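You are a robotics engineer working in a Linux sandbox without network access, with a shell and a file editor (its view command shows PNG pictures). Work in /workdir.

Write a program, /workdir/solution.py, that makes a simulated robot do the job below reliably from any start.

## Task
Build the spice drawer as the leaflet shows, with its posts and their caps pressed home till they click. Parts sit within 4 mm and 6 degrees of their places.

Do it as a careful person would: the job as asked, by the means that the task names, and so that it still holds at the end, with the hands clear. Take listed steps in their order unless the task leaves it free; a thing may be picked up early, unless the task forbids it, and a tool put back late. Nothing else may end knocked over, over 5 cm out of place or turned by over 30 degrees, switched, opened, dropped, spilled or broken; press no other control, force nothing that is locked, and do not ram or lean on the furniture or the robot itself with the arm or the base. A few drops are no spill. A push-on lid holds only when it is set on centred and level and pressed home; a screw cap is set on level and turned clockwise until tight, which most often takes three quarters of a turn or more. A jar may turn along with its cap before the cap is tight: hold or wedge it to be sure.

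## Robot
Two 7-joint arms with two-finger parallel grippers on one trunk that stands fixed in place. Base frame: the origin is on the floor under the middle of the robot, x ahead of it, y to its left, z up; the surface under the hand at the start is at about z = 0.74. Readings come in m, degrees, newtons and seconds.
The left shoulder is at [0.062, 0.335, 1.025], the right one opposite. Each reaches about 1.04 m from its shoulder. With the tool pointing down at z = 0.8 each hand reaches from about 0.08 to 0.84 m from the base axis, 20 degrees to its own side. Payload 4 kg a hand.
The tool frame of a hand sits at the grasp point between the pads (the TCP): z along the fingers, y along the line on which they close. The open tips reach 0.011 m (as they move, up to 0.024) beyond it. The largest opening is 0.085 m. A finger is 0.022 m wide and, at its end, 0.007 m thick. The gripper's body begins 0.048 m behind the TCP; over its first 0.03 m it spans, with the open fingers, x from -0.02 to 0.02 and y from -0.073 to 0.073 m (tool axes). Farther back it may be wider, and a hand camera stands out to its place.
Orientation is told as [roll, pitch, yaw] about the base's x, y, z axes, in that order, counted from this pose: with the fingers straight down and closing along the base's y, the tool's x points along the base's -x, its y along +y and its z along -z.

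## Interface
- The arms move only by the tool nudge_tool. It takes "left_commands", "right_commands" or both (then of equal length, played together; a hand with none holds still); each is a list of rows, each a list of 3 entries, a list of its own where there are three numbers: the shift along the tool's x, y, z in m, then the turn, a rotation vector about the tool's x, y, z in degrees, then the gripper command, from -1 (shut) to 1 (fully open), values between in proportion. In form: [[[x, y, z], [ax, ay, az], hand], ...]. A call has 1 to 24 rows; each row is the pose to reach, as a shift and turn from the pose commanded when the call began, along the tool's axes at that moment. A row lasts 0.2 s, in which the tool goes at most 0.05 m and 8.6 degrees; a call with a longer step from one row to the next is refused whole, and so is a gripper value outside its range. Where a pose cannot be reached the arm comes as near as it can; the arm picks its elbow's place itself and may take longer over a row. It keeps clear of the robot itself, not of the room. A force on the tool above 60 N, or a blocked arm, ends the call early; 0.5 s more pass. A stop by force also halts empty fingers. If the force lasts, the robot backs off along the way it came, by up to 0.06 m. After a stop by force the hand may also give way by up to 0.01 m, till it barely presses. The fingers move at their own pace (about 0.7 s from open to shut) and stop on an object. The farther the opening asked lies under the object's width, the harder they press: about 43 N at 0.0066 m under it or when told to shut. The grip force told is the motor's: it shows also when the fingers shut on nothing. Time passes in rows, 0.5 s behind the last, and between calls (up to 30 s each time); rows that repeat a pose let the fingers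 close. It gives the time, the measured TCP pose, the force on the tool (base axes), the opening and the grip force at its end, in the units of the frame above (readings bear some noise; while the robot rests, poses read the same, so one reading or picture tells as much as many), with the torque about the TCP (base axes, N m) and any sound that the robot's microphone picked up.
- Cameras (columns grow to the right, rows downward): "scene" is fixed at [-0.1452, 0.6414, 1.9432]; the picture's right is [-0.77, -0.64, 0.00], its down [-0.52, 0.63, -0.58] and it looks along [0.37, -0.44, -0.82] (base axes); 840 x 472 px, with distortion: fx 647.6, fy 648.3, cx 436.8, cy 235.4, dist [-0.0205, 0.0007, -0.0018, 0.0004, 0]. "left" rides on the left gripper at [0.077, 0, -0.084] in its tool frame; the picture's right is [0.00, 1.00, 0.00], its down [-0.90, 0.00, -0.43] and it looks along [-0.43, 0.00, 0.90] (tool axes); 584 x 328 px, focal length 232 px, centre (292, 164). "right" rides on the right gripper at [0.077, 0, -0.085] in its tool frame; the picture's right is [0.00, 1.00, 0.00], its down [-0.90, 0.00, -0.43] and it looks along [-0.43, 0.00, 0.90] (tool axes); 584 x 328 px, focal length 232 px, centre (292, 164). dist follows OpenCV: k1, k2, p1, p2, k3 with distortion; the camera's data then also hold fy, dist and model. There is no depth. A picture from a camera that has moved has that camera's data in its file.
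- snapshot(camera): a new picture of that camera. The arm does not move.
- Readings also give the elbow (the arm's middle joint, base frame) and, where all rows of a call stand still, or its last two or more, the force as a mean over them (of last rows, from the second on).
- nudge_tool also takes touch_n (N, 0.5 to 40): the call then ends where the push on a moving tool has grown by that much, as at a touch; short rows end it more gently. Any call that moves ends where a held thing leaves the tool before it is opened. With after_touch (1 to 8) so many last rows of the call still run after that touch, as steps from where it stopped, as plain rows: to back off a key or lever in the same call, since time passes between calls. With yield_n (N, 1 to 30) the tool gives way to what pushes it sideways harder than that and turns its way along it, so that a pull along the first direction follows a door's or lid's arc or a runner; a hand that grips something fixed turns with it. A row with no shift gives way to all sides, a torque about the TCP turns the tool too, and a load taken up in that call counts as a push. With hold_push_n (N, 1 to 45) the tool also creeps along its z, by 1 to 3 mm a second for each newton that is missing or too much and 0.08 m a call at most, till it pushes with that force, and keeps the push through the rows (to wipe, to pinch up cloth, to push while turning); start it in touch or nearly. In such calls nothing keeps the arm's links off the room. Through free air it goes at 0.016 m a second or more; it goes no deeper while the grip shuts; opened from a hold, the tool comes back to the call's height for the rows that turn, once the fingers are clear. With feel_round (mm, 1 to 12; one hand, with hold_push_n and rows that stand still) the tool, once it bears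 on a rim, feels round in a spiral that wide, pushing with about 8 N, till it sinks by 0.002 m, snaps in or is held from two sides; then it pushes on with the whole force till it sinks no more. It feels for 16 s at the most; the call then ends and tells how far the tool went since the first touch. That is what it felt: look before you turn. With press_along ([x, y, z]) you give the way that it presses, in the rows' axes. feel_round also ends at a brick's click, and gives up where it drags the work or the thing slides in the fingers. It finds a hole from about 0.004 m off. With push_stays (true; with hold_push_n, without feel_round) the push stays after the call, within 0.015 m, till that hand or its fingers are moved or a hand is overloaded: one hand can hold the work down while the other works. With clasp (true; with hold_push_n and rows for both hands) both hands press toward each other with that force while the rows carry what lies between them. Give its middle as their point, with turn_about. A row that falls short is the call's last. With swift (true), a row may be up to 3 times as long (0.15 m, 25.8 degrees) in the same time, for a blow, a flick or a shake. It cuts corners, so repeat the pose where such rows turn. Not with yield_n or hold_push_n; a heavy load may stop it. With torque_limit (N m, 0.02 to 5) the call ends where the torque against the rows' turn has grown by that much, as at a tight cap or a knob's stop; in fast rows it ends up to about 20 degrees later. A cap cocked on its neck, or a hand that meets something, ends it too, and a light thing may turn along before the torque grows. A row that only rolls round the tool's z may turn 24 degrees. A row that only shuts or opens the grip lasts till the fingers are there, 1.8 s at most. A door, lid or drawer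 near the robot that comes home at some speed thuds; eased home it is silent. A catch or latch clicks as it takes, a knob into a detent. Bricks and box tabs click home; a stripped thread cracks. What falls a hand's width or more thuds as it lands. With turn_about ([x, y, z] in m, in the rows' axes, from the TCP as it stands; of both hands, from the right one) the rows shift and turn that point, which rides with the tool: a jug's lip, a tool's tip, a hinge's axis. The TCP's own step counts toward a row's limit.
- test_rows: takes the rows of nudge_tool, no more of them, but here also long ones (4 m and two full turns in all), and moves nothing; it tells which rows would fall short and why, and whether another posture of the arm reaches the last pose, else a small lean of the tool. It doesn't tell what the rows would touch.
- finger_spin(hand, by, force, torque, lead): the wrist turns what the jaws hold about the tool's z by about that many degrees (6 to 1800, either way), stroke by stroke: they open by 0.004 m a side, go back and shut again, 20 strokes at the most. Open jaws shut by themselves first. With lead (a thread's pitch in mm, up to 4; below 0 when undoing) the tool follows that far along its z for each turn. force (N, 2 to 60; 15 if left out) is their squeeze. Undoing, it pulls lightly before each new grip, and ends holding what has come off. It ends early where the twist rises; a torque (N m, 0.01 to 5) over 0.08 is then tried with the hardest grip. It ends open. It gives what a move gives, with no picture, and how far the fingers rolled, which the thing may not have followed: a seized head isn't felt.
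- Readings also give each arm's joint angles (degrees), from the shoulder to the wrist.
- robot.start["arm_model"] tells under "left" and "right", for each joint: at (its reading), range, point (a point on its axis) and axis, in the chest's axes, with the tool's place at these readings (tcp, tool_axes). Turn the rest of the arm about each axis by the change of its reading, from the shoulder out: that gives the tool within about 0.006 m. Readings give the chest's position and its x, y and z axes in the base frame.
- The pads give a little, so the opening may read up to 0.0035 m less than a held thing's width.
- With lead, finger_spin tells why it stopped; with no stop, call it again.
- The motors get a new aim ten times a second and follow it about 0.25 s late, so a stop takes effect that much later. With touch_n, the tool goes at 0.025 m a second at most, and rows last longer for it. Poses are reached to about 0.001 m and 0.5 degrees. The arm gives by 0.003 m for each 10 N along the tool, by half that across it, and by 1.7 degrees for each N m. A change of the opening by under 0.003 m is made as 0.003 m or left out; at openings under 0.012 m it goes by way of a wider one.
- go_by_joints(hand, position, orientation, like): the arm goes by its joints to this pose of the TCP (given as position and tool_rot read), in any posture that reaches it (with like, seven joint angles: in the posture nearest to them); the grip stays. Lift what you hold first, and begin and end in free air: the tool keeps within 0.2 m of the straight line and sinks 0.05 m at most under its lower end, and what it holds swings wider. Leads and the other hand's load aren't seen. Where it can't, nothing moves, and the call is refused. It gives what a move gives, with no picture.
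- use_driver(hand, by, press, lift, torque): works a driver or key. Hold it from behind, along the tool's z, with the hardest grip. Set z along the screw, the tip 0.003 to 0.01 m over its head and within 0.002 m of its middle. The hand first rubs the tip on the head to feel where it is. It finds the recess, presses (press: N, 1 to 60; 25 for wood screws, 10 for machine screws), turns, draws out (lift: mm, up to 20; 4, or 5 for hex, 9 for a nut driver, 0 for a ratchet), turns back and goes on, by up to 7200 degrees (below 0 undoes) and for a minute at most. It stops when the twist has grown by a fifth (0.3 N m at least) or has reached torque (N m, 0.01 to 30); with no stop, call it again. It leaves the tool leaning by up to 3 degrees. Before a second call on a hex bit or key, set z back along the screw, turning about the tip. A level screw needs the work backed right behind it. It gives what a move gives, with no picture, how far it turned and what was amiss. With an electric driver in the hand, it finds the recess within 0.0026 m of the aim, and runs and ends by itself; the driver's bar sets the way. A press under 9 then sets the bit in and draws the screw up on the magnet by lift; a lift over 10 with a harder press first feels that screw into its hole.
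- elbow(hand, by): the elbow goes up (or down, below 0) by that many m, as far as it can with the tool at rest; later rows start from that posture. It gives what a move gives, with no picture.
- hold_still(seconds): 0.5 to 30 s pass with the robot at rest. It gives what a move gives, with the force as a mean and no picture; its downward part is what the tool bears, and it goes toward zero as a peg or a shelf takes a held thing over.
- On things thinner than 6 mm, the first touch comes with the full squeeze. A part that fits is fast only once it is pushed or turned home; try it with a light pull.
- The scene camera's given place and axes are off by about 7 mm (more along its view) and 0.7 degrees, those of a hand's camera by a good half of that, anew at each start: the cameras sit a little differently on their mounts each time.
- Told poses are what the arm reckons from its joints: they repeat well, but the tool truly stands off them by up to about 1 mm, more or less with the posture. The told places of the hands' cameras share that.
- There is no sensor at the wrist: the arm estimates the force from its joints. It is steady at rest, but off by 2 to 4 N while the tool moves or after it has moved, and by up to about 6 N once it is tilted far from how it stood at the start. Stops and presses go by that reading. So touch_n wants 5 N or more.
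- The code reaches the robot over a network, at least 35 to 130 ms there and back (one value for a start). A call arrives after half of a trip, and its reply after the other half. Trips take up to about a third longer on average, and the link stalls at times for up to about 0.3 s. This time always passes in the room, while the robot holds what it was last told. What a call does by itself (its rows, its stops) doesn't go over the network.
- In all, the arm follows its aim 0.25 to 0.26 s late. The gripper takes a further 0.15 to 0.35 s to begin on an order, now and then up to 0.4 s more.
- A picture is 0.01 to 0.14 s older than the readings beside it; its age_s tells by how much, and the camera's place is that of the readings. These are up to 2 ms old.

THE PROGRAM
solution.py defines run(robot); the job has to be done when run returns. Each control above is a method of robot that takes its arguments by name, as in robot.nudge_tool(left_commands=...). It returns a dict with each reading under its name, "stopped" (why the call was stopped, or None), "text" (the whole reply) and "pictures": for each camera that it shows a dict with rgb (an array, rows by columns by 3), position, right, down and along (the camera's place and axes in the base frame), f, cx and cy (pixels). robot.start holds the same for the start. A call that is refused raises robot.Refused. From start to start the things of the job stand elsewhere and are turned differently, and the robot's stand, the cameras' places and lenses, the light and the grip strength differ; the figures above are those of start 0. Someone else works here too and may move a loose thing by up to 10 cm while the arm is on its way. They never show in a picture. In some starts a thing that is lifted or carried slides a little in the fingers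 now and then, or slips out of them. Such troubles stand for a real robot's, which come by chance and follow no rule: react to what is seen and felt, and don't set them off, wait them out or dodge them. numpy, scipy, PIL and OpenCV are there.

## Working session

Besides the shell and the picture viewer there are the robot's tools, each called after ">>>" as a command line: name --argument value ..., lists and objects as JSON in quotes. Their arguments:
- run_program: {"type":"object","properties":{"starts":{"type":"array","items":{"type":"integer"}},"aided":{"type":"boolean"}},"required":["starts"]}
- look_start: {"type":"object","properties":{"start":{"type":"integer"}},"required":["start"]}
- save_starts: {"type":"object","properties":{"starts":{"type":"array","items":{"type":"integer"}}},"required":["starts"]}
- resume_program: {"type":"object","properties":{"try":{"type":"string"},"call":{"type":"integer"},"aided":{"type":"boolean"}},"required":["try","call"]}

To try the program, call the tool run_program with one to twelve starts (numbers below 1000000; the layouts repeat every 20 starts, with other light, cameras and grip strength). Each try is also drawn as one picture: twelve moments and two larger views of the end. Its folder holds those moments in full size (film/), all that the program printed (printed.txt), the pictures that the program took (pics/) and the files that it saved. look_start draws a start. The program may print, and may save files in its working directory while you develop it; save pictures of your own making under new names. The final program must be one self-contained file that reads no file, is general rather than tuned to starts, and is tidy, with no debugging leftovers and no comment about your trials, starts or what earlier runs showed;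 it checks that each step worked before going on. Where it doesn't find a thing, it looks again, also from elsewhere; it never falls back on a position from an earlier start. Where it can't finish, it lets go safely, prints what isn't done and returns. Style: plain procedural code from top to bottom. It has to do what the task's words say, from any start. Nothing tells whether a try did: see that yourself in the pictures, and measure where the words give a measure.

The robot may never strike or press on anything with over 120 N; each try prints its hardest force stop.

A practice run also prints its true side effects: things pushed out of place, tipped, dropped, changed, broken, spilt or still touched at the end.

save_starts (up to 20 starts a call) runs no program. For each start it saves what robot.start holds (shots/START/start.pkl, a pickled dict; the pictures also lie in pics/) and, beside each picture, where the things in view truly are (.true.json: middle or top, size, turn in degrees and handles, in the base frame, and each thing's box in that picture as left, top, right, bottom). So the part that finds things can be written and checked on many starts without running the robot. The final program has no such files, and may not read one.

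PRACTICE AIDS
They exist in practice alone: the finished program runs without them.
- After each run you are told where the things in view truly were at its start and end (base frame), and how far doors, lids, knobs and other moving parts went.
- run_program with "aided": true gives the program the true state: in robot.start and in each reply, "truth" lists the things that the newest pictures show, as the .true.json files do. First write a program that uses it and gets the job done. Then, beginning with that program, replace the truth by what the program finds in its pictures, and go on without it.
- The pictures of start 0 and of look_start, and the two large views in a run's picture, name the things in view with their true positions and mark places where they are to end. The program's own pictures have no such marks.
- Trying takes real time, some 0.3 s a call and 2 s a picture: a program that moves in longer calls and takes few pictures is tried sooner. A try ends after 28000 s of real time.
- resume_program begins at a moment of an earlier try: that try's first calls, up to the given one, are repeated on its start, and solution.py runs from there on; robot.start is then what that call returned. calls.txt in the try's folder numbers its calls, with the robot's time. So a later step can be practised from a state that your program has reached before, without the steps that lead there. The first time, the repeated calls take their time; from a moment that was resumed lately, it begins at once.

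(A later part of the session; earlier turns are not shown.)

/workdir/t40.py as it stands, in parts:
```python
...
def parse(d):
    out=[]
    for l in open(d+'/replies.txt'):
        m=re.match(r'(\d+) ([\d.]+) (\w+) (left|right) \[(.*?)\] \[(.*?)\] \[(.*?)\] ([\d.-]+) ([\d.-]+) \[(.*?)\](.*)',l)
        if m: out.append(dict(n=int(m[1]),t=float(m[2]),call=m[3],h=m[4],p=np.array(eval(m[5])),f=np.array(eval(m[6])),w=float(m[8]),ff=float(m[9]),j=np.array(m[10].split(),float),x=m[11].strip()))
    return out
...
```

```bash
cd /workdir; awk '$1>=368 && $1<=392' runs/028_start115/replies.txt | cut -c1-260; awk '$1+0>=640 && $1+0<=706' runs/028_start115/debug.txt | cut -c1-200; awk '$1+0>=384 && $1+0<=389' runs/028_start115/calls.txt | cut -c1-600
```

```text
369 680.0 nudge left [0.5935, 0.2747, 0.8451] [-0.4, 0.6, -0.3] [0.23, -0.1, -0.1] 0.0223 0.0 [-12  38 -28 100  36  34 -37] 
371 681.0 nudge left [0.5935, 0.2749, 0.8451] [-0.3, 0.7, -0.1] [0.24, -0.07, -0.14] 0.0223 0.0 [-12  38 -28 100  36  34 -37] 
372 682.9 nudge left [0.5931, 0.2751, 0.8234] [1.0, -1.3, -0.3] [0.5, -0.15, -0.03] 0.0223 0.1 [-11  40 -27 101  39  31 -40] 
373 684.0 nudge left [0.5932, 0.2747, 0.8145] [-0.5, 0.9, -1.9] [0.04, -0.31, -0.12] 0.0223 0.1 [-10  41 -26 102  39  30 -41] 
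374 685.2 nudge left [0.5936, 0.2756, 0.8158] [-0.9, 0.7, -0.1] [0.16, -0.28, -0.2] 0.0061 44.8 [-10  41 -26 102  39  30 -40] 
375 687.1 nudge left [0.5932, 0.2753, 0.9414] [-1.5, 0.4, -2.1] [0.17, -0.22, -0.15] 0.0061 45.0 [-17  31 -37  93  29  48 -30] 
376 689.3 go_by left [0.5622, 0.1917, 0.942] [-1.3, 0.5, -2.4] [-0.04, -0.15, -0.07] 0.0061 44.8 [-13  30 -39  96  22  46  -3] 
377 691.5 go_by left [0.5306, 0.1067, 0.9419] [-0.8, 0.4, -1.8] [0.02, -0.08, -0.04] 0.0061 44.5 [ -4  31 -37  93  13  48  25] 
378 693.6 go_by left [0.4994, 0.0232, 0.9415] [-1.5, 0.8, -3.1] [0.02, -0.13, -0.07] 0.0061 44.8 [  7  35 -33  85   7  55  52] 
379 696.6 go_by right [0.4065, -0.3952, 1.0448] [0.4, 2.3, 0.6] [-0.15, 0.15, 0.07] 0.0403 0.1 [-57  25 -66  90  18  86  72] 
380 698.8 go_by right [0.4826, -0.2905, 1.0101] [-0.3, 1.7, -0.6] [-0.09, 0.25, 0.02] 0.0403 0.2 [-27  29 -36  82   1  81  48] 
381 700.8 go_by right [0.5583, -0.1848, 0.9748] [1.6, -1.1, -0.3] [0.29, 0.25, 0.23] 0.0403 0.0 [-17  36 -31  79  -8  67  22] 
384 702.3 nudge left [0.5, 0.0196, 0.9347] [-1.4, -0.4, -2.3] [0.23, -0.12, -0.1] 0.0061 44.6 [ 11  36 -30  83  10  57  48] 
387 703.5 nudge left [0.4988, 0.02, 0.9284] [-1.1, -0.3, -2.0] [0.16, 0.03, -0.01] 0.0061 45.0 [ 11  36 -30  84  10  56  48] 
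388 705.1 nudge left [0.5015, 0.0842, 0.8036] [3.0, 7.0, -9.1] [-0.04, 0.58, 0.19] 0.038 22.8 [ 23  55 -17  68  18  77  31] stopped in row 4 (left hand): the force on the tool passed its limit at 180 N (the readings are from after the stop); the commanded pose
389 707.1 go_by right [0.4826, -0.2909, 1.0104] [2.1, 2.1, -0.2] [-0.07, 0.47, 0.16] 0.0403 0.0 [-27  29 -35  82   0  81  48]  heard: thud, thud, thud, thud
390 709.2 go_by right [0.406, -0.3948, 1.045] [1.5, 1.0, -0.3] [0.02, 0.43, 0.06] 0.0403 0.2 [-58  25 -66  91  17  86  72] 
391 711.8 go_by right [0.3293, -0.4998, 1.0797] [1.5, 1.4, -1.9] [0.06, 0.21, 0.07] 0.0403 0.0 [-99  27 -98  97  27  87 108] 
392 712.8 nudge left [0.4853, 0.0387, 0.9809] [-0.9, -0.8, -0.3] [0.42, -0.1, 0.04] 0.0389 0.0 [ 15  34 -27  75   9  73  38] 
 640.2   press [ 0.5  0.3 -3.9] [-2.4 -4.2 23.5] False
 640.9   press [ 0.  -0.4 -5.6] [-4.8 -6.6 25.1] True
 645.1   drawer right 0.631 542 [ 0.05  0.16 -0.  ] [ 0.    0.   -0.01]
 645.1   drawer left 0.823 519 [ 0.22 -0.57  0.78] [-0.08 -0.02 -0.19]
 645.1   placed post 0.647 563 [-0.29 -0.02 -0.1 ] [ 0.   -0.    0.11]
 651.7 BUILD front left 0.531 [0.56 0.28] to [0.5  0.05] heading 0.118 tilt 15.0 [28.66  0.   71.27] 0.022 
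 673.7   confirm front 0.714 203 [-0.05 -0.84 -0.  ]
 675.3   confirm front 0.685 346 [-0.03  0.15 -0.  ]
 680.0   confirm front 0.708 439 [-0.12  0.16  0.  ]
 685.2   gripped 6.1 [ 0.33 -0.39 -0.46] [-0.17 -0.1  -0.09] [-0.9  0.7 -0.1]
 693.6   watch 1.722 [ 0.56 -0.19  0.97]
 700.8   drawer left 0.729 465 [ 0.07 -1.7   0.  ] [-0.   -0.   -0.22]
 700.8   drawer right 0.61 682 [-0.43  1.47 -0.01] [-0.   -0.03  0.12]
 700.8   hold 0.693 254 [-1.01  0.44  2.5 ] [-0.3   4.08 -0.09]
 700.8   hold 0.696 319 [ 0.28 -0.41 -0.24] [-0.22  0.04 -0.02]
 702.3   drawer left 0.699 448 [-0.2  -0.05  0.  ] [-0.   -0.    0.01]
 702.3   drawer right 0.639 638 [-0.4   1.5  -0.09] [ 0.01 -0.02  0.17]
 702.3   hold 0.694 255 [-0.57  0.3   0.36] [-0.16  0.05  0.02]
 702.3   hold 0.706 333 [ 0.3  -0.14 -0.27] [0.07 0.02 0.04]
 703.5   line
 705.1 TROUBLE Trouble( the front has slipped out [0.48 0.13 0.78]
384 702.3 s nudge_tool
385 702.4 s snapshot
386 702.5 s snapshot
387 703.5 s nudge_tool
388 705.1 s nudge_tool
389 707.1 s go_by_joints
```

```bash
cd /workdir; cat tr.py; python3 tr.py runs/028_start115 post front bottom | tail -50
```

```text
# truth history of things: tr.py RUN name-substring
import pickle,sys,numpy as np
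from lg import load
D=load(sys.argv[1]); seen=[]
for e in D['log']:
    for t in e['truth'] or []:
        if any(s in t['name'] for s in sys.argv[2:]):
            c=np.array(t['centre'])
            if c[2]>0.86: continue
            if not any(n==t['name'] and np.abs(c-p).max()<0.0015 and abs(y-t['yaw'])<1.5 for n,p,y in seen):
                seen.append((t['name'],c,t['yaw'])); print(e['read']['time'],e['hand'],t['name'],t['centre'],t['yaw'],t['tilt'])
10.2 right drawer bottom [0.585, 0.05, 0.751] -90.0 0
10.2 right drawer front [0.565, 0.268, 0.777] 0.0 0
10.2 right corner post [0.505, -0.17, 0.796] -90.0 0
10.2 right corner post [0.505, -0.23, 0.796] -90.0 0
10.2 right corner post [0.505, -0.29, 0.796] -90.0 0
218.5 right corner post [0.672, -0.086, 0.82] -90.0 0
230.4 right corner post [0.671, -0.086, 0.799] -90.0 0
299.9 right corner post [0.575, -0.065, 0.771] 128.0 90
427.5 left corner post [0.671, 0.187, 0.819] 180.0 0
439.0 left corner post [0.671, 0.186, 0.799] 180.0 0
579.6 right corner post [0.671, 0.186, 0.799] -180.0 0
630.8 right corner post [0.499, 0.187, 0.82] -90.0 0
645.1 right corner post [0.499, 0.186, 0.799] -90.0 0
729.6 left drawer bottom [0.733, 0.023, 0.75] 124.0 1
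729.6 left drawer front [-1.929, 2.419, 0.017] -51.0 90
729.6 left corner post [-1.884, 1.991, 0.013] 173.0 90
729.6 left corner post [0.162, 1.475, 0.013] 1.0 90
729.6 left corner post [-2.855, 6.159, 0.013] -164.0 90
```

```bash
cd /workdir; cat > solution.py <<'E'
import numpy as np
from scipy.spatial.transform import Rotation
def run(robot):
    r=robot.start
    R=Rotation.from_euler('xyz',r['left_tool_rot'],degrees=True).as_matrix()@np.diag([-1.,1,-1])
    d=R.T@np.array([0,0,-1.])
    r=robot.nudge_tool(left_commands=[[(d*0.0095*k/4).tolist(),[0,0,0],-1] for k in range(1,5)],touch_n=8)
    print(r['text'][:600])
    r=robot.snapshot(camera='right')
    for t in r['truth']: print(t['name'],t['centre'],t['yaw'],t['tilt'])
E
```

```text
(no output)
```

>>> resume_program --try "028_start115" --call 387 --aided true

```text
start 115: the program ran to its end; ended at 705 s after 2 calls; force stops 0; side effects: sd front is still touched; picture: runs/029_start115/film.png
truly, at the start (base frame, m): drawer bottom middle [0.585, 0.05, 0.751], turned -90.0 degrees; drawer front middle [0.565, 0.268, 0.777], turned 0.0 degrees; drawer back middle [0.565, 0.328, 0.777], turned -180.0 degrees; drawer side middle [0.631, -0.136, 0.773], turned 8.0 degrees; long rail middle [0.498, 0.48, 0.747], turned -23.0 degrees; short rail middle [0.393, 0.268, 0.747], turned 100.0 degrees; drawer side middle [0.645, -0.21, 0.777], turned 0.0 degrees; long rail middle [0.553, 0.611, 0.747], turned 2.0 degrees; short rail middle [0.403, 0.092, 0.747], turned 71.0 degrees; short divider middle [0.645, -0.255, 0.773], turned 0.0 degrees; short divider middle [0.645, -0.3, 0.773], turned 0.0 degrees; short divider middle [0.557, -0.389, 0.769], turned 3.0 degrees; long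 divider middle [0.565, 0.38, 0.773], turned 0.0 degrees; corner post middle [0.505, -0.17, 0.796], turned -90.0 degrees; corner post middle [0.505, -0.23, 0.796], turned -90.0 degrees; corner post middle [0.505, -0.29, 0.796], turned -90.0 degrees
truly, at the end (base frame, m): drawer bottom middle [0.585, 0.05, 0.751], turned -90.0 degrees; drawer front middle [0.492, 0.049, 0.877], turned -90.0 degrees; drawer back middle [0.565, 0.328, 0.777], turned -180.0 degrees; drawer side middle [0.631, -0.136, 0.773], turned 8.0 degrees; long rail middle [0.498, 0.48, 0.747], turned -23.0 degrees; short rail middle [0.393, 0.268, 0.747], turned 100.0 degrees; drawer side middle [0.645, -0.21, 0.777], turned 0.0 degrees; long rail middle [0.553, 0.611, 0.747], turned 2.0 degrees; short rail middle [0.403, 0.092, 0.747], turned 71.0 degrees; short divider middle [0.645, -0.255, 0.773], turned 0.0 degrees; short divider middle [0.645, -0.3, 0.773], turned 0.0 degrees; short divider middle [0.557, -0.389, 0.769], turned 3.0 degrees; long divider middle [0.565, 0.38, 0.773], turned 0.0 degrees; corner post middle [0.671, 0.186, 0.799], turned 180.0 degrees; corner post middle [0.671, -0.086, 0.799], turned -90.0 degrees; corner post middle [0.499, 0.186, 0.799], turned -90.0 degrees
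time: 704.9
left_position: [0.4996, 0.0191, 0.9187]
left_tool_rot: [-0.3, 10.9, 89.8]
left_force: [-1.4, -0.9, -2.6]
left_moment: [0.16, 0.03, 0.19]
left_gripper_width: 0.0061
left_finger_force: 44.6
left_joint angles: [11.7, 37.1, -30.5, 85.1, 11.2, 55.5, 48.5]
left_elbow: [0.308, 0.285, 1.362]
right_position: [0.5586, -0.1852, 0.9749]
right_tool_rot: [-25.1, 9.0, -154.1]
right_force: [1.9, -1.0, -0.2]
right_moment: [0.29, 0.27, 0.33]
right_gripper_width: 0.0403
right_finger_force: 0.0
right_joint angles: [-17.5, 36.9, -31.8, 79.9, -8.8, 67.2, 22.5]
right_elbow: [0.2961, -0.4111, 1.3631]
left
drawer bottom [0.585, 0.05, 0.751] -90.0 0
drawer front [0.492, 0.049, 0.877] -90.0 0
drawer back [0.565, 0.328, 0.777] -180.0 0
drawer side [0.631, -0.136, 0.773] 8.0 0
long rail [0.498, 0.48, 0.747] -23.0 0
short rail [0.393, 0.268, 0.747] 100.0 0
drawer side [0.645, -0.21, 0.777] 0.0 0
long rail [0.553, 0.611, 0.747] 2.0 0
short rail [0.403, 0.092, 0.747] 71.0 0
short divider [0.645, -0.255, 0.773] 0.0 0
short divider [0.645, -0.3, 0.773] 0.0 0
short divider [0.557, -0.389, 0.769] 3.0 0
long divider [0.565, 0.38, 0.773] 0.0 0
corner post [0.671, 0.186, 0.799] 180.0 0
corner post [0.671, -0.086, 0.799] -90.0 0
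corner post [0.499, 0.186, 0.799] -90.0 0
```

```bash
cd /workdir; cat lint.py; cat > final.py <<'E'
# builds the deliverable: src without the debugging statements
import ast,glob,sys
s=''.join(open(f).read() for f in sorted(glob.glob('src/[a-y]_*.py')))
lines=s.split('\n'); drop=set()
for n in ast.walk(ast.parse(s)):
    if isinstance(n,ast.Expr) and isinstance(n.value,ast.Call) and getattr(n.value.func,'id','') in('debug','note','checkpoint'):
        drop|=set(range(n.lineno-1,n.end_lineno))
    if isinstance(n,ast.FunctionDef) and n.name=='debug':
        drop|=set(range(n.lineno-3,n.end_lineno))
out='\n'.join(l for i,l in enumerate(lines) if i not in drop)
t=ast.parse(out)
open('final_solution.py','w').write(out)
if 'go' in sys.argv: open('solution.py','w').write(out)
for f in ast.walk(t):
    if isinstance(f,ast.FunctionDef):
        st={n.id for n in ast.walk(f) if isinstance(n,ast.Name) and isinstance(n.ctx,ast.Store)}|{a.arg for a in f.args.args}
        ld={n.id for n in ast.walk(f) if isinstance(n,ast.Name) and isinstance(n.ctx,ast.Load)}
        if st-ld-{'_'}: print('unused in',f.name,st-ld-{'_'})
names={n.id for n in ast.walk(t) if isinstance(n,ast.Name) and isinstance(n.ctx,ast.Load)}
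for n in t.body:
    if isinstance(n,ast.FunctionDef) and n.name not in names|{'run'}: print('unused function',n.name)
    if isinstance(n,ast.Assign):
        for m in ast.walk(n.targets[0]):
            if isinstance(m,ast.Name) and m.id not in names: print('unused constant',m.id)
print('long lines:',[i+1 for i,l in enumerate(out.split('\n')) if len(l)>120])
print(len(out.split('\n')),'lines')
E
python3 final.py; cat src/c_vision.py
```

```text
import ast,builtins,sys
src=open('solution.py').read(); t=ast.parse(src)
names={n.id for n in ast.walk(t) if isinstance(n,ast.Name) and isinstance(n.ctx,ast.Load)}
defs={n.id for n in ast.walk(t) if isinstance(n,ast.Name) and isinstance(n.ctx,ast.Store)}|{n.name for n in ast.walk(t) if isinstance(n,(ast.FunctionDef,ast.ClassDef))}|{a.arg for n in ast.walk(t) if isinstance(n,ast.arguments) for a in n.args+[x for x in (n.vararg,n.kwarg) if x]}|{(a.asname or a.name) for n in ast.walk(t) if isinstance(n,(ast.Import,ast.ImportFrom)) for a in n.names}|{n.name for n in ast.walk(t) if isinstance(n,ast.ExceptHandler)}
top={n.name for n in t.body if isinstance(n,ast.FunctionDef)}|{x.id for n in t.body if isinstance(n,ast.Assign) for x in ast.walk(n) if isinstance(x,ast.Name) and isinstance(x.ctx,ast.Store)}
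print('undefined',names-defs-set(dir(builtins))); print('unused',top-names)
fn={n.name for n in t.body if isinstance(n,ast.FunctionDef)}
for f in t.body:
    if isinstance(f,ast.FunctionDef):
        loc={n.id for n in ast.walk(f) if isinstance(n,ast.Name) and isinstance(n.ctx,ast.Store)}|{a.arg for a in f.args.args}
        if loc&fn: print('shadow',f.name,loc&fn)
unused in find_upright {'score'}
unused in fit_hold {'step'}
long lines: [782, 1093, 1147, 1528, 2155]
2159 lines


# ---------------------------------------------------------------- pictures


def edge_field(rgb):
    """For each pixel, an edge's normal as (cos, sin) of twice its angle, scaled by its clarity."""
    smooth = cv2.GaussianBlur(np.log(rgb + 25), (0, 0), 0.7)
    across = cv2.Sobel(smooth, cv2.CV_32F, 1, 0) / 8
    down = cv2.Sobel(smooth, cv2.CV_32F, 0, 1) / 8
    xx, xy, yy = (across * across).sum(2), (across * down).sum(2), (down * down).sum(2)
    floor = max(10 * np.median(xx + yy), 0.025 ** 2)
    return np.dstack([xx - yy, 2 * xy]) / (xx + yy + floor)[..., None]


def make_view(hand, picture):
    told = np.eye(4)
    axes = np.column_stack([picture["right"], picture["down"], picture["along"]])
    told[:3, :3], told[:3, 3] = Rotation.from_matrix(axes).as_matrix(), picture["position"]
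    rgb = np.asarray(picture["rgb"], np.float32)
    world.last_view[hand] = SimpleNamespace(
        hand=hand, told=told, focal=picture["f"], centre=np.array([picture["cx"], picture["cy"]]) - 0.5,
        rgb=rgb, edges=edge_field(rgb), tool=measured(hand),
        hands=[(measured(each), hand_boxes(opening_of(each))[:11 if each == hand else None])
               for each in HANDS])
    return world.last_view[hand]


def take_view(hand):
    return make_view(hand, world.robot.snapshot(camera=hand)["pictures"][hand])


def camera_of(view):
    return view.told @ world.camera_fix[view.hand]


def project(view, points):
    """Pixels of points, and their depths."""
    local = transform(inverse(camera_of(view)), points)
    depth = np.maximum(local[:, 2], MM)
    return local[:, :2] / depth[:, None] * view.focal + view.centre, depth


def sample(image, pixels, interpolation=cv2.INTER_LINEAR):
    return cv2.remap(image, pixels.astype(np.float32), None, interpolation)


def in_picture(view, pixels, margin=3):
    height, width = view.rgb.shape[:2]
    return ((pixels > margin) & (pixels < [width - 1 - margin, height - 1 - margin])).all(-1)


def hidden(view, points, blockers):
    """Which points lie behind one of the blockers (pose, boxes) or behind a hand."""
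    result = np.zeros(len(points), bool)
    for place, boxes in [*blockers, *view.hands]:
        into = inverse(place)
        start = transform(into, points)
        ray = transform(into, camera_of(view)[:3, 3]) - start + 1e-9
        low = (boxes[:, 0] + 0.1 * MM - start[:, None]) / ray[:, None]
        high = (boxes[:, 1] - 0.1 * MM - start[:, None]) / ray[:, None]
        enter, leave = np.minimum(low, high).max(2), np.maximum(low, high).min(2)
        result |= ((enter < leave) & (leave > 0.004) & (enter < 1)).any(1)
    return result


def visible_edges(view, bodies, blockers):
    """The edge points of the bodies (shape, pose) that the view shows, with their directions."""
    points = np.vstack([transform(place, shape.points) for shape, place in bodies])
    directions = np.vstack([shape.directions @ place[:3, :3].T for shape, place in bodies])
    rays = points - camera_of(view)[:3, 3]
    rays /= np.linalg.norm(rays, axis=1, keepdims=True)
    pixels, depth = project(view, points)
    keep = in_picture(view, pixels) & (depth > 0.02) & (np.abs((rays * directions).sum(1)) < 0.985)
    points, directions = points[keep], directions[keep]
    keep = ~hidden(view, points, [*blockers, *((place, shape.boxes) for shape, place in bodies)])
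    return points[keep], directions[keep]


def edge_geometry(view, points, directions, frame):
    """Pixels and normals of edge points, and how the pixels follow a small move of the frame."""
    pixels, depth = project(view, points)
    axes = camera_of(view)[:3, :3].T
    slope = (pixels - view.centre) / view.focal
    follow_point = (axes[:2] - slope[:, :, None] * axes[2]) * (view.focal / depth)[:, None, None]
    tangents = np.einsum("nij,nj->ni", follow_point, directions)
    tangents /= np.linalg.norm(tangents, axis=1, keepdims=True)
    by_shift = follow_point @ frame[:3, :3]
    by_turn = np.cross(transform(inverse(frame), points)[:, None], by_shift) * np.pi / 180
    return pixels, tangents[:, ::-1] * [1, -1], np.concatenate([by_shift, by_turn], axis=2)


def edge_support(view, pixels, normals):
    """How clearly the picture has an edge with that normal there, from -1 to 1."""
    field = sample(view.edges, pixels)
    return (field[..., 0] * (normals[:, 0] ** 2 - normals[:, 1] ** 2)
            + field[..., 1] * 2 * normals[:, 0] * normals[:, 1])


def edge_offsets(view, pixels, normals, radius):
    """How far along its normal the nearest clear edge lies from each pixel, and a weight."""
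    steps = np.arange(-radius - 1, radius + 1.01, 0.5)
    line = pixels[:, None] + steps[:, None] * normals[:, None]
    tangents = (normals[:, ::-1] * [1, -1])[:, None]
    profile = sum(sample(view.rgb, line + side * tangents, cv2.INTER_CUBIC) for side in (-1, 0, 1))
    slope = np.linalg.norm(profile[:, 2:] - profile[:, :-2], axis=2)
    before, here, after = slope[:, :-2], slope[:, 1:-1], slope[:, 2:]
    support = edge_support(view, line[:, 2:-2].transpose(1, 0, 2), normals).T
    merit = (here >= before) & (here >= after)
    merit = merit * np.maximum(support, 0) * np.exp(-0.5 * (steps[2:-2] / radius) ** 2) * here ** 0.5
    rows, best = np.arange(len(pixels)), merit.argmax(1)
    before, here, after = before[rows, best], here[rows, best], after[rows, best]
    offsets = steps[2:-2][best] + 0.25 * (before - after) / np.minimum(before - 2 * here + after, -1e-6)
    return np.clip(offsets, -radius, radius), np.maximum(support[rows, best], 0) * (merit[rows, best] > 0)


def moved_by(frame, step):
    """The motion in the base frame that moves frame by step (shift and turn along its axes)."""
    return frame @ pose(step[:3], step[3:]) @ inverse(frame)


def sweep(bodies, frame, views, blockers, spans, count):
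    """Distinct steps of the frame, within the spans, that put many edge points on edges."""
    seen = [(view, *visible_edges(view, bodies, blockers)) for view in views]
    seen = [(view, *edge_geometry(view, points, directions, frame))
            for view, points, directions in seen if len(points)]
    if not seen or not any(spans):
        return []
    pace = np.sqrt(np.vstack([(jacobian ** 2).sum(1) for *_, jacobian in seen]).mean(0))
    sizes = np.ceil(np.array(spans) * pace / 1.1)
    while np.prod(2 * sizes + 1) > 20000:
        sizes = np.ceil(sizes * 0.9 - 0.3 * (sizes > 1))
    axes = [np.linspace(-span, span, int(2 * size + 1)) for span, size in zip(spans, sizes)]
    steps = np.stack(np.meshgrid(*axes), axis=-1).reshape(-1, 6).astype(np.float32)
    total = np.zeros(len(steps))
    for view, pixels, normals, jacobian in seen:
        shifts = (steps @ jacobian.reshape(-1, 6).T.astype(np.float32)).reshape(len(steps), -1, 2)
        total += edge_support(view, shifts + pixels.astype(np.float32), normals).sum(1)
    peaks = []
    for _ in range(count):
        peaks.append(steps[total.argmax()].astype(float))
        total[np.linalg.norm((steps - peaks[-1]) * pace, axis=1) < 2.5] = -np.inf
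    return peaks


def refine(bodies, frame, views, blockers, first, spread):
    """Move the bodies by a first step of the frame, then onto the nearest edges, held by spread."""
    motion = moved_by(frame, first)
    bodies, frame = [(shape, motion @ place) for shape, place in bodies], motion @ frame
    seen = [(view, *visible_edges(view, bodies, blockers)) for view in views]
    seen = [entry for entry in seen if len(entry[1])]
    stiffness, step, hits = np.diag(1 / np.array(spread) ** 2), np.zeros(6), []
    for radius in (2.5, 2, 1.5, 1.5, 1.5):
        matrix, vector, hits, now = stiffness.copy(), -stiffness @ step, [], moved_by(frame, step)
        for view, points, directions in seen:
            pixels, normals, jacobian = edge_geometry(
                view, transform(now, points), directions @ now[:3, :3].T, now @ frame)
            offsets, weights = edge_offsets(view, pixels, normals, radius)
            hits += list((weights > 0.25) & (np.abs(offsets) < 0.9))
            weights = weights / (1 + (offsets / (0.35 * radius)) ** 2)
            rows = np.einsum("ni,nij->nj", normals, jacobian)
            matrix += rows.T @ (rows * weights[:, None])
            vector += rows.T @ (offsets * weights)
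        step = step + np.linalg.solve(matrix, vector)
    return SimpleNamespace(motion=moved_by(frame, step) @ motion, share=sum(hits) / max(len(hits), 1),
                           count=len(hits), merit=sum(hits) - 0.35 * len(hits))


def fit(bodies, frame, views, blockers, spans, spread, guesses=2):
    """The motion that makes the edges of the bodies (shape, pose) match the views.

    The frame is searched within the spans, but a match away from where the bodies are
    thought to be has to be clearly better. Also tells the share of edge points on edges.
    """
    near = refine(bodies, frame, views, blockers, np.zeros(6), spread)
    near.merit += 3 + 0.03 * near.count
    others = [refine(bodies, frame, views, blockers, step, spread)
              for step in sweep(bodies, frame, views, blockers, spans, guesses)]
    return max([near, *others], key=lambda result: result.merit)


def fit_camera(hand, views, bottom):
    """Find how the camera sits on its mount, together with the pose of the bottom it sees."""
    shape = SHAPES["bottom"]
    stiffness = np.diag(1 / np.array([6 * MM] * 3 + [0.7] * 3 + [0.05, 0.05, 1e-6, 1e-3, 1e-3, 10]) ** 2)
    for radius in (10, 8, 6, 4, 3, 2, 1.5, 1.5, 1.5):
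        fix = world.camera_fix[hand]
        matrix, hits = stiffness.copy(), []
        vector = -stiffness @ np.concatenate([fix[:3, 3], turn_of(fix), np.zeros(6)])
        for view in views:
            points, directions = visible_edges(view, [(shape, bottom)], [])
            top = transform(inverse(bottom), points)[:, 2] > -0.1 * MM
            if not top.any():
                continue
            pixels, normals, by_bottom = edge_geometry(view, points[top], directions[top], bottom)
            by_camera = -edge_geometry(view, points[top], directions[top], camera_of(view))[2]
            offsets, weights = edge_offsets(view, pixels, normals, radius)
            hits.append((weights > 0.25) & (np.abs(offsets) < 0.6))
            weights = weights / (1 + (offsets / (0.3 * radius)) ** 2)
            rows = np.einsum("ni,nij->nj", normals, np.concatenate([by_camera, by_bottom], axis=2))
            matrix += rows.T @ (rows * weights[:, None])
            vector += rows.T @ (offsets * weights)
        step = np.linalg.solve(matrix, vector)
        world.camera_fix[hand] = fix @ pose(step[:3], step[3:6])
        bottom = bottom @ pose(step[6:9], step[9:])
    return bottom, np.concatenate(hits).mean() if hits else 0.0
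```

```bash
cd /workdir; cat src/d_finding.py src/d_stray.py
```

```text
# ---------------------------------------------------------------- finding the parts

TABLE_Z, MAT_Z, RACK_Z = 0.740, 0.743, 0.744
CELL = 2 * MM
COUNTS = {"post": 4, "front": 1, "back": 1, "long divider": 1, "side": 2, "short divider": 3,
          "long rail": 2, "short rail": 2, "cap": 4}
COLOURS = {  # against the white of the bottom: log of brightness, log of red over blue
    "bottom": (0, 0), "post": (-0.3, -0.05), "front": (-0.5, -0.3), "back": (-0.55, 0.72),
    "side": (-0.55, 0.72), "short divider": (-1.05, 0.5), "long divider": (-1.05, 0.5),
    "long rail": (0, -0.05), "short rail": (0, -0.05), "cap": (-1.3, -0.1), "table": (-0.3, 0.3)}


def new_part(kind, place):
    return SimpleNamespace(kind=kind, shape=SHAPES[kind], place=place, built=False, checked=False, vague=False)


def all_but(*parts):
    return [part for part in world.parts if not any(part is other for other in parts)]


def loose(kind=None):
    return [part for part in world.parts if not part.built and kind in (None, part.kind)]


def built(*kinds):
    return [part for part in world.parts if part.built and (not kinds or part.kind in kinds)]


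def lose(part):
    world.parts = all_but(part)
    world.lost.append(part)
    world.searched = False


def is_astray(part):
    """Whether a part is tipped over or rests on other things."""
    return part.place[2, 2] < 0.995 or part.place[2, 3] + part.shape.low[2] > RACK_Z + 4 * MM


def blockers_but(*parts):
    return [(part.place, part.shape.boxes) for part in all_but(*parts)]


def likeness(kind, colours, tolerance=0.6):
    logs = np.log(colours + 0.02)
    brightness, warmth = COLOURS[kind]
    return np.exp(-0.5 * ((logs.mean(-1) - brightness) / tolerance) ** 2
                  - 0.5 * ((logs[..., 0] - logs[..., 2] - warmth) / 0.18) ** 2)


def top_view(views, height, region):
    """The views laid onto a level plane: their mean edge field and colour, and their weight."""
    size = np.round((region[1] - region[0]) / (4 * CELL)).astype(int)
    coarse = np.stack(np.meshgrid(*map(np.arange, size)), axis=-1).reshape(-1, 2) * 4 + 1.5
    coarse = np.column_stack([coarse * CELL + region[0], np.full(len(coarse), height)])
    plane = np.array([[CELL, 0, region[0, 0]], [0, CELL, region[0, 1]], [0, 0, height], [0, 0, 1]])
    total = np.zeros((*4 * size[::-1], 6), np.float32)
    for view in views:
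        camera = camera_of(view)
        pixels, depth = project(view, coarse)
        weight = 0.027 * (camera[2, 3] - height) / np.linalg.norm(coarse - camera[:3, 3], axis=1) ** 4
        near = in_picture(view, pixels, 8) & (depth > 0.02) & (weight > 0.08)
        if not near.any():
            continue
        near[near] = ~hidden(view, coarse[near], blockers_but())
        weight = (np.minimum(weight, 1) * near).reshape(size[::-1]).astype(np.float32)
        weight = cv2.resize(cv2.erode(weight, np.ones((2, 2))), None, fx=4, fy=4)[..., None]
        lens = np.diag([view.focal, view.focal, 1.0])
        lens[:2, 2] = view.centre
        flat = cv2.warpPerspective(view.rgb, lens @ inverse(camera)[:3] @ plane, tuple(4 * size),
                                   flags=cv2.INTER_LINEAR | cv2.WARP_INVERSE_MAP)
        total += weight * np.dstack([edge_field(flat), flat / world.white[view.hand], 0 * weight + 1])
    weight = total[..., 5:]
    return total[..., :2] / (weight + 0.2), total[..., 2:5] / (weight + 1e-6), weight[..., 0]


def floors_of(kind):
    """Rails and caps are laid out on the table, the other parts mostly in racks."""
    return [TABLE_Z] if kind in ("long rail", "short rail", "cap") else [TABLE_Z, RACK_Z]


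def likely_places(kind, views, region):
    """Where the top of an upright part shows its outline and colour, best first."""
    shape = SHAPES[kind]
    rest = pose((0, 0, (MAT_Z if kind == "bottom" else floors_of(kind)[-1]) - shape.low[2]))
    points, directions = transform(rest, shape.points), shape.directions
    level = np.abs(directions[:, 2]) < 0.1
    level &= points[:, 2] > points[level, 2].max() - MM
    edges, colours, _ = top_view(views, points[level, 2].max(), region)
    rim, slants = points[level, :2], np.arctan2(directions[level, 1], directions[level, 0])
    middle, half = rim.mean(0), np.ptp(rim, axis=0) / 2
    face = middle + (rim - middle) * np.where(half < 4 * MM, 0, 0.7)
    outermost = np.abs(rim - middle) > half - MM
    around = (rim + 6 * MM * np.sign(rim - middle) * outermost)[outermost.any(1)]
    radius = int(np.linalg.norm(around, axis=1).max() / CELL) + 2
    maps = np.pad(np.dstack([edges, likeness(kind, colours)]), [(radius, radius)] * 2 + [(0, 0)])
    best = np.zeros(edges.shape[:2], np.float32)
    best_yaw = best.copy()
    for yaw in np.arange(0, np.pi, min(2 / radius, 0.15)):
        into_cells = np.array([[np.cos(yaw), np.sin(yaw)], [-np.sin(yaw), np.cos(yaw)]]) / CELL
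        template = np.zeros((2 * radius + 1, 2 * radius + 1, 3), np.float32)
        for spots, channel, values in ((rim, 0, -np.cos(2 * (slants + yaw))),
                                       (rim, 1, -np.sin(2 * (slants + yaw))),
                                       (face, 2, 0.7), (around, 2, -0.35)):
            columns, rows = np.round(spots @ into_cells + radius).astype(int).T
            np.add.at(template, (rows, columns, channel), values / len(spots))
        score = cv2.matchTemplate(maps, template, cv2.TM_CCORR)
        best_yaw[score > best], best = yaw, np.maximum(best, score)
    places = []
    while best.max() > 0.4 and len(places) < 16:
        row, column = np.unravel_index(best.argmax(), best.shape)
        cell, yaw = np.array([column, row]), best_yaw[row, column]
        places.append((best.max(), flat_pose(*region[0] + cell * CELL, 0, np.degrees(yaw)) @ rest))
        reach = 0.6 * radius * np.array([np.cos(yaw), np.sin(yaw)])
        cv2.line(best, np.int32(cell - reach), np.int32(cell + reach), 0, 12)
    return places


def nearest_views(views, point, count=8):
    views = [view for view in views if in_picture(view, project(view, point[None])[0], -40)[0]]
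    return sorted(views, key=lambda view: np.linalg.norm(view.told[:3, 3] - point))[:count]


def refit(part, views, spans, *ignored):
    """Correct a loose part's pose; spans are along it, across it, up, and about the vertical."""
    middle = middle_of(part)
    radius = np.linalg.norm(part.shape.high - part.shape.low) / 2
    frame = flat_pose(*middle, yaw_of(part.place))
    result = fit([(part.shape, part.place)], frame, nearest_views(views, middle), blockers_but(part, *ignored),
                 [*spans[:3], 0, 0, np.degrees(spans[3] / radius)], [3 * MM, 3 * MM, MM if spans[2] else 1e-5, 0.01, 0.01, 3])
    result.place = result.motion @ part.place
    return result


def overlaps(shape, place, margin):
    """Whether a part would be inside a known one, grown by the margin."""
    core = np.clip(shape.outline, shape.low + 2 * MM, shape.high - 2 * MM)
    return any((box_distance(transform(inverse(other.place) @ place, core), other.shape.hull).min(1)
                < margin).mean() > 0.1 for other in world.parts)


def find_upright(kind, views, region):
    """Add the parts of a kind that stand as they are laid out to the known ones, the others to the lost."""
    shape, doubtful = SHAPES[kind], [SimpleNamespace(share=0, place=world.parts[0].place)]
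    for score, place in likely_places(kind, views, region):
        if len(loose(kind)) == COUNTS[kind] or overlaps(shape, place, 4 * MM):
            continue
        fits = [refit(new_part(kind, place @ pose(turn=(0, 0, turn))), views, np.array([6, 2, 3, 2]) * MM)
                for turn in ((0, 180) if kind in ("front", "back") else (0,))]
        best = max(fits, key=lambda result: result.merit)
        debug(kind, score, best.share, best.count, best.place[:3, 3], yaw_of(best.place))
        if best.share < 0.45:
            doubtful.append(best)
            continue
        low = best.place[2, 3] + shape.low[2]
        floor = min(floors_of(kind), key=lambda height: abs(height - low))
        world.parts.append(new_part(kind, raised(best.place, floor - low)))
        if floor == RACK_Z:
            world.fixed.append(rack_under(world.parts[-1]))
    hint = max(doubtful, key=lambda result: result.share).place
    world.lost += [new_part(kind, hint) for _ in range(COUNTS[kind] - len(loose(kind)))]


def region_round(point, reach):
    return np.array([point[:2] - reach, point[:2] + reach])


def looking_at(point, distance, heading, tilt):
    """The tool pose whose camera looks at the point."""
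    tool = tool_pose((0, 0, 0), heading, tilt)
    return shifted(tool, point - tool[:3, :3] @ (CAMERA_IN_TOOL + distance * CAMERA_VIEW))


def within_reach(hand, tool):
    """This pose, or one as near to it as the arm reaches with ease."""
    for _ in range(15):
        if strain_at(hand, tool) < 3:
            break
        tool = shifted(tool, 0.02 * unit((world.arms[hand][0] + [0.35, 0, 0] - tool[:3, 3]) * [1, 1, 0]))
    return tool


def look_from(hand, tool):
    travel(hand, within_reach(hand, tool))
    return take_view(hand)


def look_round(hand, point):
    """Views of a point on the table, from above and from all sides."""
    cloud, views = obstacles(world.parts), []
    for lean in [(0, 0, 0)] + [(20 * np.cos(way), 20 * np.sin(way), 0) for way in np.arange(6) * np.pi / 3]:
        choices = []
        for heading in range(0, 360, 30):
            wanted = pose((*point[:2], TABLE_Z), lean) @ looking_at(np.zeros(3), 0.32, heading, 25)
            tool = within_reach(hand, raised(wanted, world.ceiling - SAFE_Z))
            choices.append((strain_at(hand, tool) + 25 * gap_between(wanted, tool)[0]
                            + gap_between(world.aim[hand], tool)[1] / 60, tool))
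        for cost, tool in sorted(choices, key=lambda choice: choice[0]):
            if np.isfinite(cost) and clearance(tool, WIDE_OPEN, cloud) > 0.014 and arm_gap(hand, tool) > 0.16:
                views.append(look_from(hand, tool))
                break
    return views


def resting_pose(hand):
    return tool_pose((0.48 if holds(hand) else 0.33, 0.5 * SIDE[hand], 1.08), -110 * SIDE[hand], 0)


def go_to_rest(hand):
    if gap_between(world.aim[hand], resting_pose(hand))[0] > 2 * MM:
        travel(hand, resting_pose(hand))


def find_bottom(hand):
    for x, y in (0.58, 0), (0.5, 0.15), (0.5, -0.15), (0.68, -0.1), (0.68, 0.1):
        point = np.array([x, y, TABLE_Z])
        view = look_from(hand, looking_at(point, 0.4, -90 * SIDE[hand], 25))
        for score, place in likely_places("bottom", [view], region_round(point, 0.36))[:1]:
            debug("bottom", score, place[:3, 3], yaw_of(place))
            if score > 0.7:
                return place, view
    raise Trouble("the drawer's bottom is not in sight")


def white_of(views, bottom):
    spots = transform(bottom, np.array([[0.06 * a, 0.04 * b, 0] for a, b in CORNERS]))
    return np.median([sample(view.rgb, project(view, spots)[0][None]) for view in views], axis=(0, 1, 2))


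def survey(hand):
    """Look at the bottom from all round and over the hand's half of the table; calibrate."""
    bottom, view = find_bottom(hand)
    middle, side, views = bottom[:3, 3], SIDE[hand], [view]
    for distance, heading, tilt in (0.3, 130, 0), (0.3, 180, 0), (0.36, 90, 45), (0.3, 40, 10), (
            0.32, 0, 45), (0.25, -20, 20):
        views.append(look_from(hand, looking_at(middle, distance, -heading * side, tilt)))
    for x, y in [(0.12, y) for y in (0.05, 0.2, 0.35, 0.5)] + [(-0.15, y) for y in (0.5, 0.35, 0.2, 0.05)]:
        views.append(look_from(hand, looking_at(middle + [x, y * side, 0], 0.35, -30 * side, 25)))
    go_to_rest(hand)
    world.camera_fix[hand] = np.eye(4)
    bottom = fit_camera(hand, views[:7], bottom)[0]
    bottom, share = fit_camera(hand, views, bottom)
    world.white[hand] = white_of(views[:7], bottom)
    debug(hand, share, bottom[:3, 3], yaw_of(bottom), world.camera_fix[hand][:3, 3] * 1e3)
    if share < 0.62 - 0.06 * world.troubles:
        raise Trouble("the pictures of the drawer's bottom do not agree")
    return bottom, views


def map_table(views, region):
    """Find the bare stretches of the table, and the leaflet that leans behind the bottom."""
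    colours, weight = top_view(views, TABLE_Z, region)[1:]
    logs = np.log(cv2.GaussianBlur(colours, (0, 0), 1) + 0.02)
    rough = np.linalg.norm(cv2.morphologyEx(logs, cv2.MORPH_GRADIENT, np.ones((3, 3))), axis=2) > 0.2
    bare = (likeness("table", colours, 1.5) > 0.5) & ~rough & (weight > 0.2)
    specks = cv2.connectedComponentsWithStats(np.uint8(~bare))
    bare |= specks[2][specks[1], cv2.CC_STAT_AREA] < 60
    world.room = cv2.distanceTransform(np.pad(np.uint8(bare), 1), cv2.DIST_L2, 5)[1:-1, 1:-1] * CELL
    world.region = region

    paper = np.uint8((likeness("bottom", colours, 1.5) > 0.5) & (weight > 0.1))
    bottom = world.parts[0]
    outline = np.int32((transform(bottom.place, bottom.shape.outline)[:, :2] - region[0]) / CELL)
    cv2.fillConvexPoly(paper, cv2.convexHull(outline), 0)
    paper[:, :int(outline[:, 0].mean())] = 0
    paper = cv2.morphologyEx(paper, cv2.MORPH_OPEN, np.ones((11, 11)))
    rows = np.flatnonzero(paper.any(1))
    if len(rows) < 50:
        return
    edge = np.column_stack([paper[rows].argmax(1), rows]) * CELL + region[0]
    quarter = len(edge) // 4
    steps = edge[quarter:] - edge[:-quarter]
    frame = flat_pose(0, 0, TABLE_Z, -np.degrees(np.median(np.arctan2(steps[:, 0], steps[:, 1]))))
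    edge = edge @ frame[:2, :2]
    foot = np.median(edge[:, 0])
    along = edge[np.abs(edge[:, 0] - foot) < 12 * MM, 1]
    up, along = (each.ravel() for each in np.meshgrid(
        np.arange(0, 0.32, 0.012), np.arange(along.min() - 0.01, along.max() + 0.02, 0.012)))
    world.fixed.append(transform(frame, np.column_stack([foot + 0.45 * up, along, 0.008 + 0.9 * up])))


# ---------------------------------------------------------------- finding what has fallen or been moved


def straight_edges(view):
    """The rays to both ends of each straight edge in the picture."""
    logs = np.log(view.rgb + 25)
    detector = cv2.createLineSegmentDetector(scale=1.0, quant=1.5)
    found = []
    for channel in (100 * logs.mean(2) - 320, 250 * (logs[..., 0] - logs[..., 1]) + 100):
        lines = detector.detect(np.uint8(np.clip(cv2.GaussianBlur(channel, (0, 0), 0.8), 0, 255)))[0]
        found += [] if lines is None else list(lines.reshape(-1, 2, 2))
    ends = np.array([line for line in found if np.linalg.norm(line[0] - line[1]) > 14]).reshape(-1, 2, 2)
    return np.dstack([(ends - view.centre) / view.focal, np.ones((len(ends), 2))]) @ camera_of(view)[:3, :3].T


def support_along(view, points, directions, blur=0):
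    """How clearly the view shows edges at these points (any array of them) that run these ways."""
    local = np.float32(transform(inverse(camera_of(view)), points))
    ways = np.float32(directions @ camera_of(view)[:3, :3])
    slope = local[..., :2] / np.maximum(local[..., 2:], MM)
    x, y = np.moveaxis(ways[..., :2] - slope * ways[..., 2:], -1, 0)
    pixels = (slope * view.focal + view.centre).reshape(-1, 2)
    rows = np.resize(pixels, (len(pixels) // 1000 + 1, 1000, 2))
    field = sample(cv2.GaussianBlur(view.edges, (0, 0), blur) if blur else view.edges, rows)
    field = field.reshape(-1, 2)[:len(pixels)].reshape(slope.shape)
    return (field[..., 0] * (y * y - x * x) - field[..., 1] * 2 * x * y) / (x * x + y * y + 0.01)


def lines_in_space(views):
    """The ends of the straight edges that several views agree on and that no known part explains."""
    seen = [(camera_of(view)[:3, 3], straight_edges(view)) for view in views]
    lines, scores = [], []
    for eye, rays in seen:
        eyes = np.vstack([np.tile(other, (len(each), 1)) for other, each in seen if each is not rays]) - eye
        others = np.vstack([each for _, each in seen if each is not rays])
        planes = unit(np.cross(others[:, 0], others[:, 1]))
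        offsets = (planes * eyes).sum(1)
        for pair in rays:
            ends = (offsets[:, None] / (planes @ pair.T + 1e-12))[..., None] * pair
            middles = ends.mean(1) - eyes
            between = (np.cross(others[:, 0], middles) * np.cross(middles, others[:, 1])).sum(1) > 0
            over_table = (np.abs(eye[2] + ends[..., 2] - TABLE_Z - 0.098) < 0.102).all(1)
            ends = eye + ends[between & over_table & (np.abs(offsets) > 0.025)]
            if len(ends):
                points = np.linspace(ends[:, 0], ends[:, 1], 10, axis=1)[:, 1:-1]
                ways = unit(ends[:, 1:] - ends[:, :1])
                score = np.mean([support_along(view, points, ways) for view in views], axis=(0, 2))
                lines.append(ends[score.argmax()])
                scores.append(score.max())
    lines, scores, kept = np.reshape(lines, (-1, 2, 3)), np.array(scores), []
    for place, boxes in blockers_but():
        points = transform(inverse(place), np.linspace(lines[:, 0], lines[:, 1], 5).reshape(-1, 3))
        scores[(box_distance(points, boxes).min(1) < 2.5 * MM).reshape(5, -1).mean(0) > 0.7] = 0
    while scores.max(initial=0) > 0.25:
        start, end = lines[scores.argmax()]
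        kept.append((start, end))
        in_line = np.linalg.norm(np.cross(lines - start, unit(end - start)), axis=2).max(1) < 2 * MM
        near = np.linalg.norm(lines.mean(1) - (start + end) / 2, axis=1) < np.linalg.norm(end - start)
        scores[in_line & near] = 0
    return kept


def outline_scores(half, places, views):
    """For each pose of a box about its middle, how well the edges that face the views match them."""
    points, directions = box_edges([np.array([-half, half])], lambda length: np.arange(0.1, 1, 0.2))
    faces = np.sign(points) * (1 - directions)
    turns, middles = places[:, :3, :3].transpose(0, 2, 1), places[:, None, :3, 3]
    total, count = 0, 0
    for view in views:
        eyes = np.einsum("nij,nkj->nki", turns, camera_of(view)[:3, 3] - middles)
        facing = (faces * eyes > half).any(2) * np.sqrt(directions @ half)
        total += (facing * support_along(view, points @ turns + middles, directions @ turns)).sum(1)
        count += facing.sum(1)
    return total / count


def boxes_on(start, end, half, views):
    """The best poses of a box, long along its x, that has this line as an edge; each with its score."""
    along = Rotation.align_vectors([unit(end - start)], [[1, 0, 0]])[0].as_rotvec(degrees=True)
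    count = int(6.3 * np.linalg.norm(half[1:]) / (1.5 * MM)) + 12
    rolls = np.tile(np.eye(4), (count, 1, 1))
    rolls[:, :3, :3] = Rotation.from_rotvec(np.arange(count)[:, None] * [2 * np.pi / count, 0, 0]).as_matrix()
    places = np.concatenate([pose((start + end) / 2, along) @ rolls @ pose(half * [0, 1, side]) for side in (-1, 1)])
    sunk = places[:, 2, 3] - np.abs(places[:, 2, 1:3]) @ half[1:] < TABLE_Z - 4 * MM
    scores = outline_scores(half, places, views) - sunk
    scores[(scores < np.roll(scores, 1)) | (scores < np.roll(scores, -1))] = -1
    play = abs(half[0] - np.linalg.norm(end - start) / 2) + 6 * MM
    slides = np.array([pose((shift, 0, 0)) for shift in np.arange(-play, play, 1.5 * MM)])
    for place in places[scores.argsort()[-5:]]:
        scores = outline_scores(half, place @ slides, views)
        yield scores.max(), place @ slides[scores.argmax()]


def settle(shape, place, frame, views, slide):
    """Correct a pose in all ways, searching so far along the frame's x."""
    result = fit([(shape, place)], frame, views, blockers_but(), [slide, 0, 0, 0, 0, 0], [3 * MM] * 3 + [5] * 3, 1)
    result.place, result.frame = result.motion @ place, result.motion @ frame
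    return result


def colour_match(kind, half, place, views):
    """How much the faces that a box shows to the views have the colour of this kind of part."""
    if kind == "post":  # its bare metal mirrors whatever is near
        return 0.5
    spots = np.array([spot for spot in product((-1, -0.6, 0, 0.6, 1), repeat=3) if (np.abs(spot) == 1).sum() == 1])
    points, blockers = transform(place, spots * half), [*blockers_but(), (place, np.array([[-half, half]]))]
    total, count = 0, 1e-9
    for view in views:
        pixels = project(view, points)[0]
        areas = (np.abs(spots) == 1) @ (1 / half) * (in_picture(view, pixels) & ~hidden(view, points, blockers))
        total += areas @ likeness(kind, sample(view.rgb, pixels[None])[0] / world.white[view.hand], 0.8)
        count += areas.sum()
    return total / count


def plausibility(part, place):
    """A part falls the shortest way, and more often the right way up."""
    shifts = transform(place, part.shape.corners) - transform(part.place, part.shape.corners)
    shifts[:, 2] -= shifts[:, 2].mean()
    return 10 * place[2, 2] - 0.2 * np.linalg.norm(shifts, axis=1).mean() / MM


def find_anywhere(part, lines, views, point):
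    """The pose of a lost part near the point, from the lines that could be its long edges; or None."""
    body = part.shape.hull[0]
    half = np.sort(body[1] - body[0])[::-1] / 2
    plain = make_shape([np.array([-half, half])])
    guesses = [guess for start, end in lines if 0.4 < np.linalg.norm(end - start) / half[0] < 2.4
               for guess in boxes_on(start, end, half, views)]
    places = []
    for _, place in sorted(guesses, key=lambda guess: -guess[0]):
        if len(places) < 20 and not overlaps(plain, place, 0) and all(
                gap_between(place, other)[0] > 4 * MM for other in places):
            places.append(place)
    boxes = [settle(plain, place, place, views, 0) for place in places]
    flips = [turn @ pose(-body.mean(0)) for turn in QUARTER_TURNS
             if np.allclose(np.abs(turn[:3, :3] @ (body[1] - body[0])), 2 * half)]
    best, least = None, 0.17 - 0.01 * min(world.troubles, 4)
    for each in sorted(boxes, key=lambda result: -result.merit)[:4]:
        result = max((settle(part.shape, each.place @ flip, each.place, views, 10 * MM) for flip in flips),
                     key=lambda result: result.merit + plausibility(part, result.place))
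        quality = (result.share * outline_scores(half, result.frame[None], views)[0]
                   * colour_match(part.kind, half, result.frame, views) ** 0.25
                   * np.exp(-(np.linalg.norm(result.frame[:2, 3] - point[:2]) / 0.25) ** 2)
                   * 0.85 ** sum(np.linalg.norm(result.frame[:3, 3] - spot) < 0.01 for spot in world.finds))
        debug("  candidate", part.kind, quality, result.share, result.frame[:3, 3], result.place[2, :3])
        if quality > least and not overlaps(plain, result.frame, 0):
            best, least = result.place, quality
    return best


def drawer_guess(views):
    """The motion on the table after which the drawer's edges best match the views."""
    bottom, parts = world.parts[0].place, built()
    seen = []
    for view in views[::2]:
        points, directions = visible_edges(view, [(part.shape, part.place) for part in parts], [])
        step = len(points) // 250 + 1
        seen.append((view, points[::step], directions[::step]))
    shifts = np.array(list(product(*[np.arange(-0.125, 0.126, 0.005)] * 2, [0])))
    guesses = []
    for yaw in range(-30, 31, 2):
        turn = moved_by(bottom, np.array([0, 0, 0, 0, 0, yaw]))
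        total = sum(support_along(view, transform(turn, points) + shifts[:, None], directions @ turn[:3, :3].T, 1.5).sum(1)
                    for view, points, directions in seen)
        guesses.append((total.max(), shifted(turn, shifts[total.argmax()])))
    return max(guesses, key=lambda guess: guess[0])[1]
```

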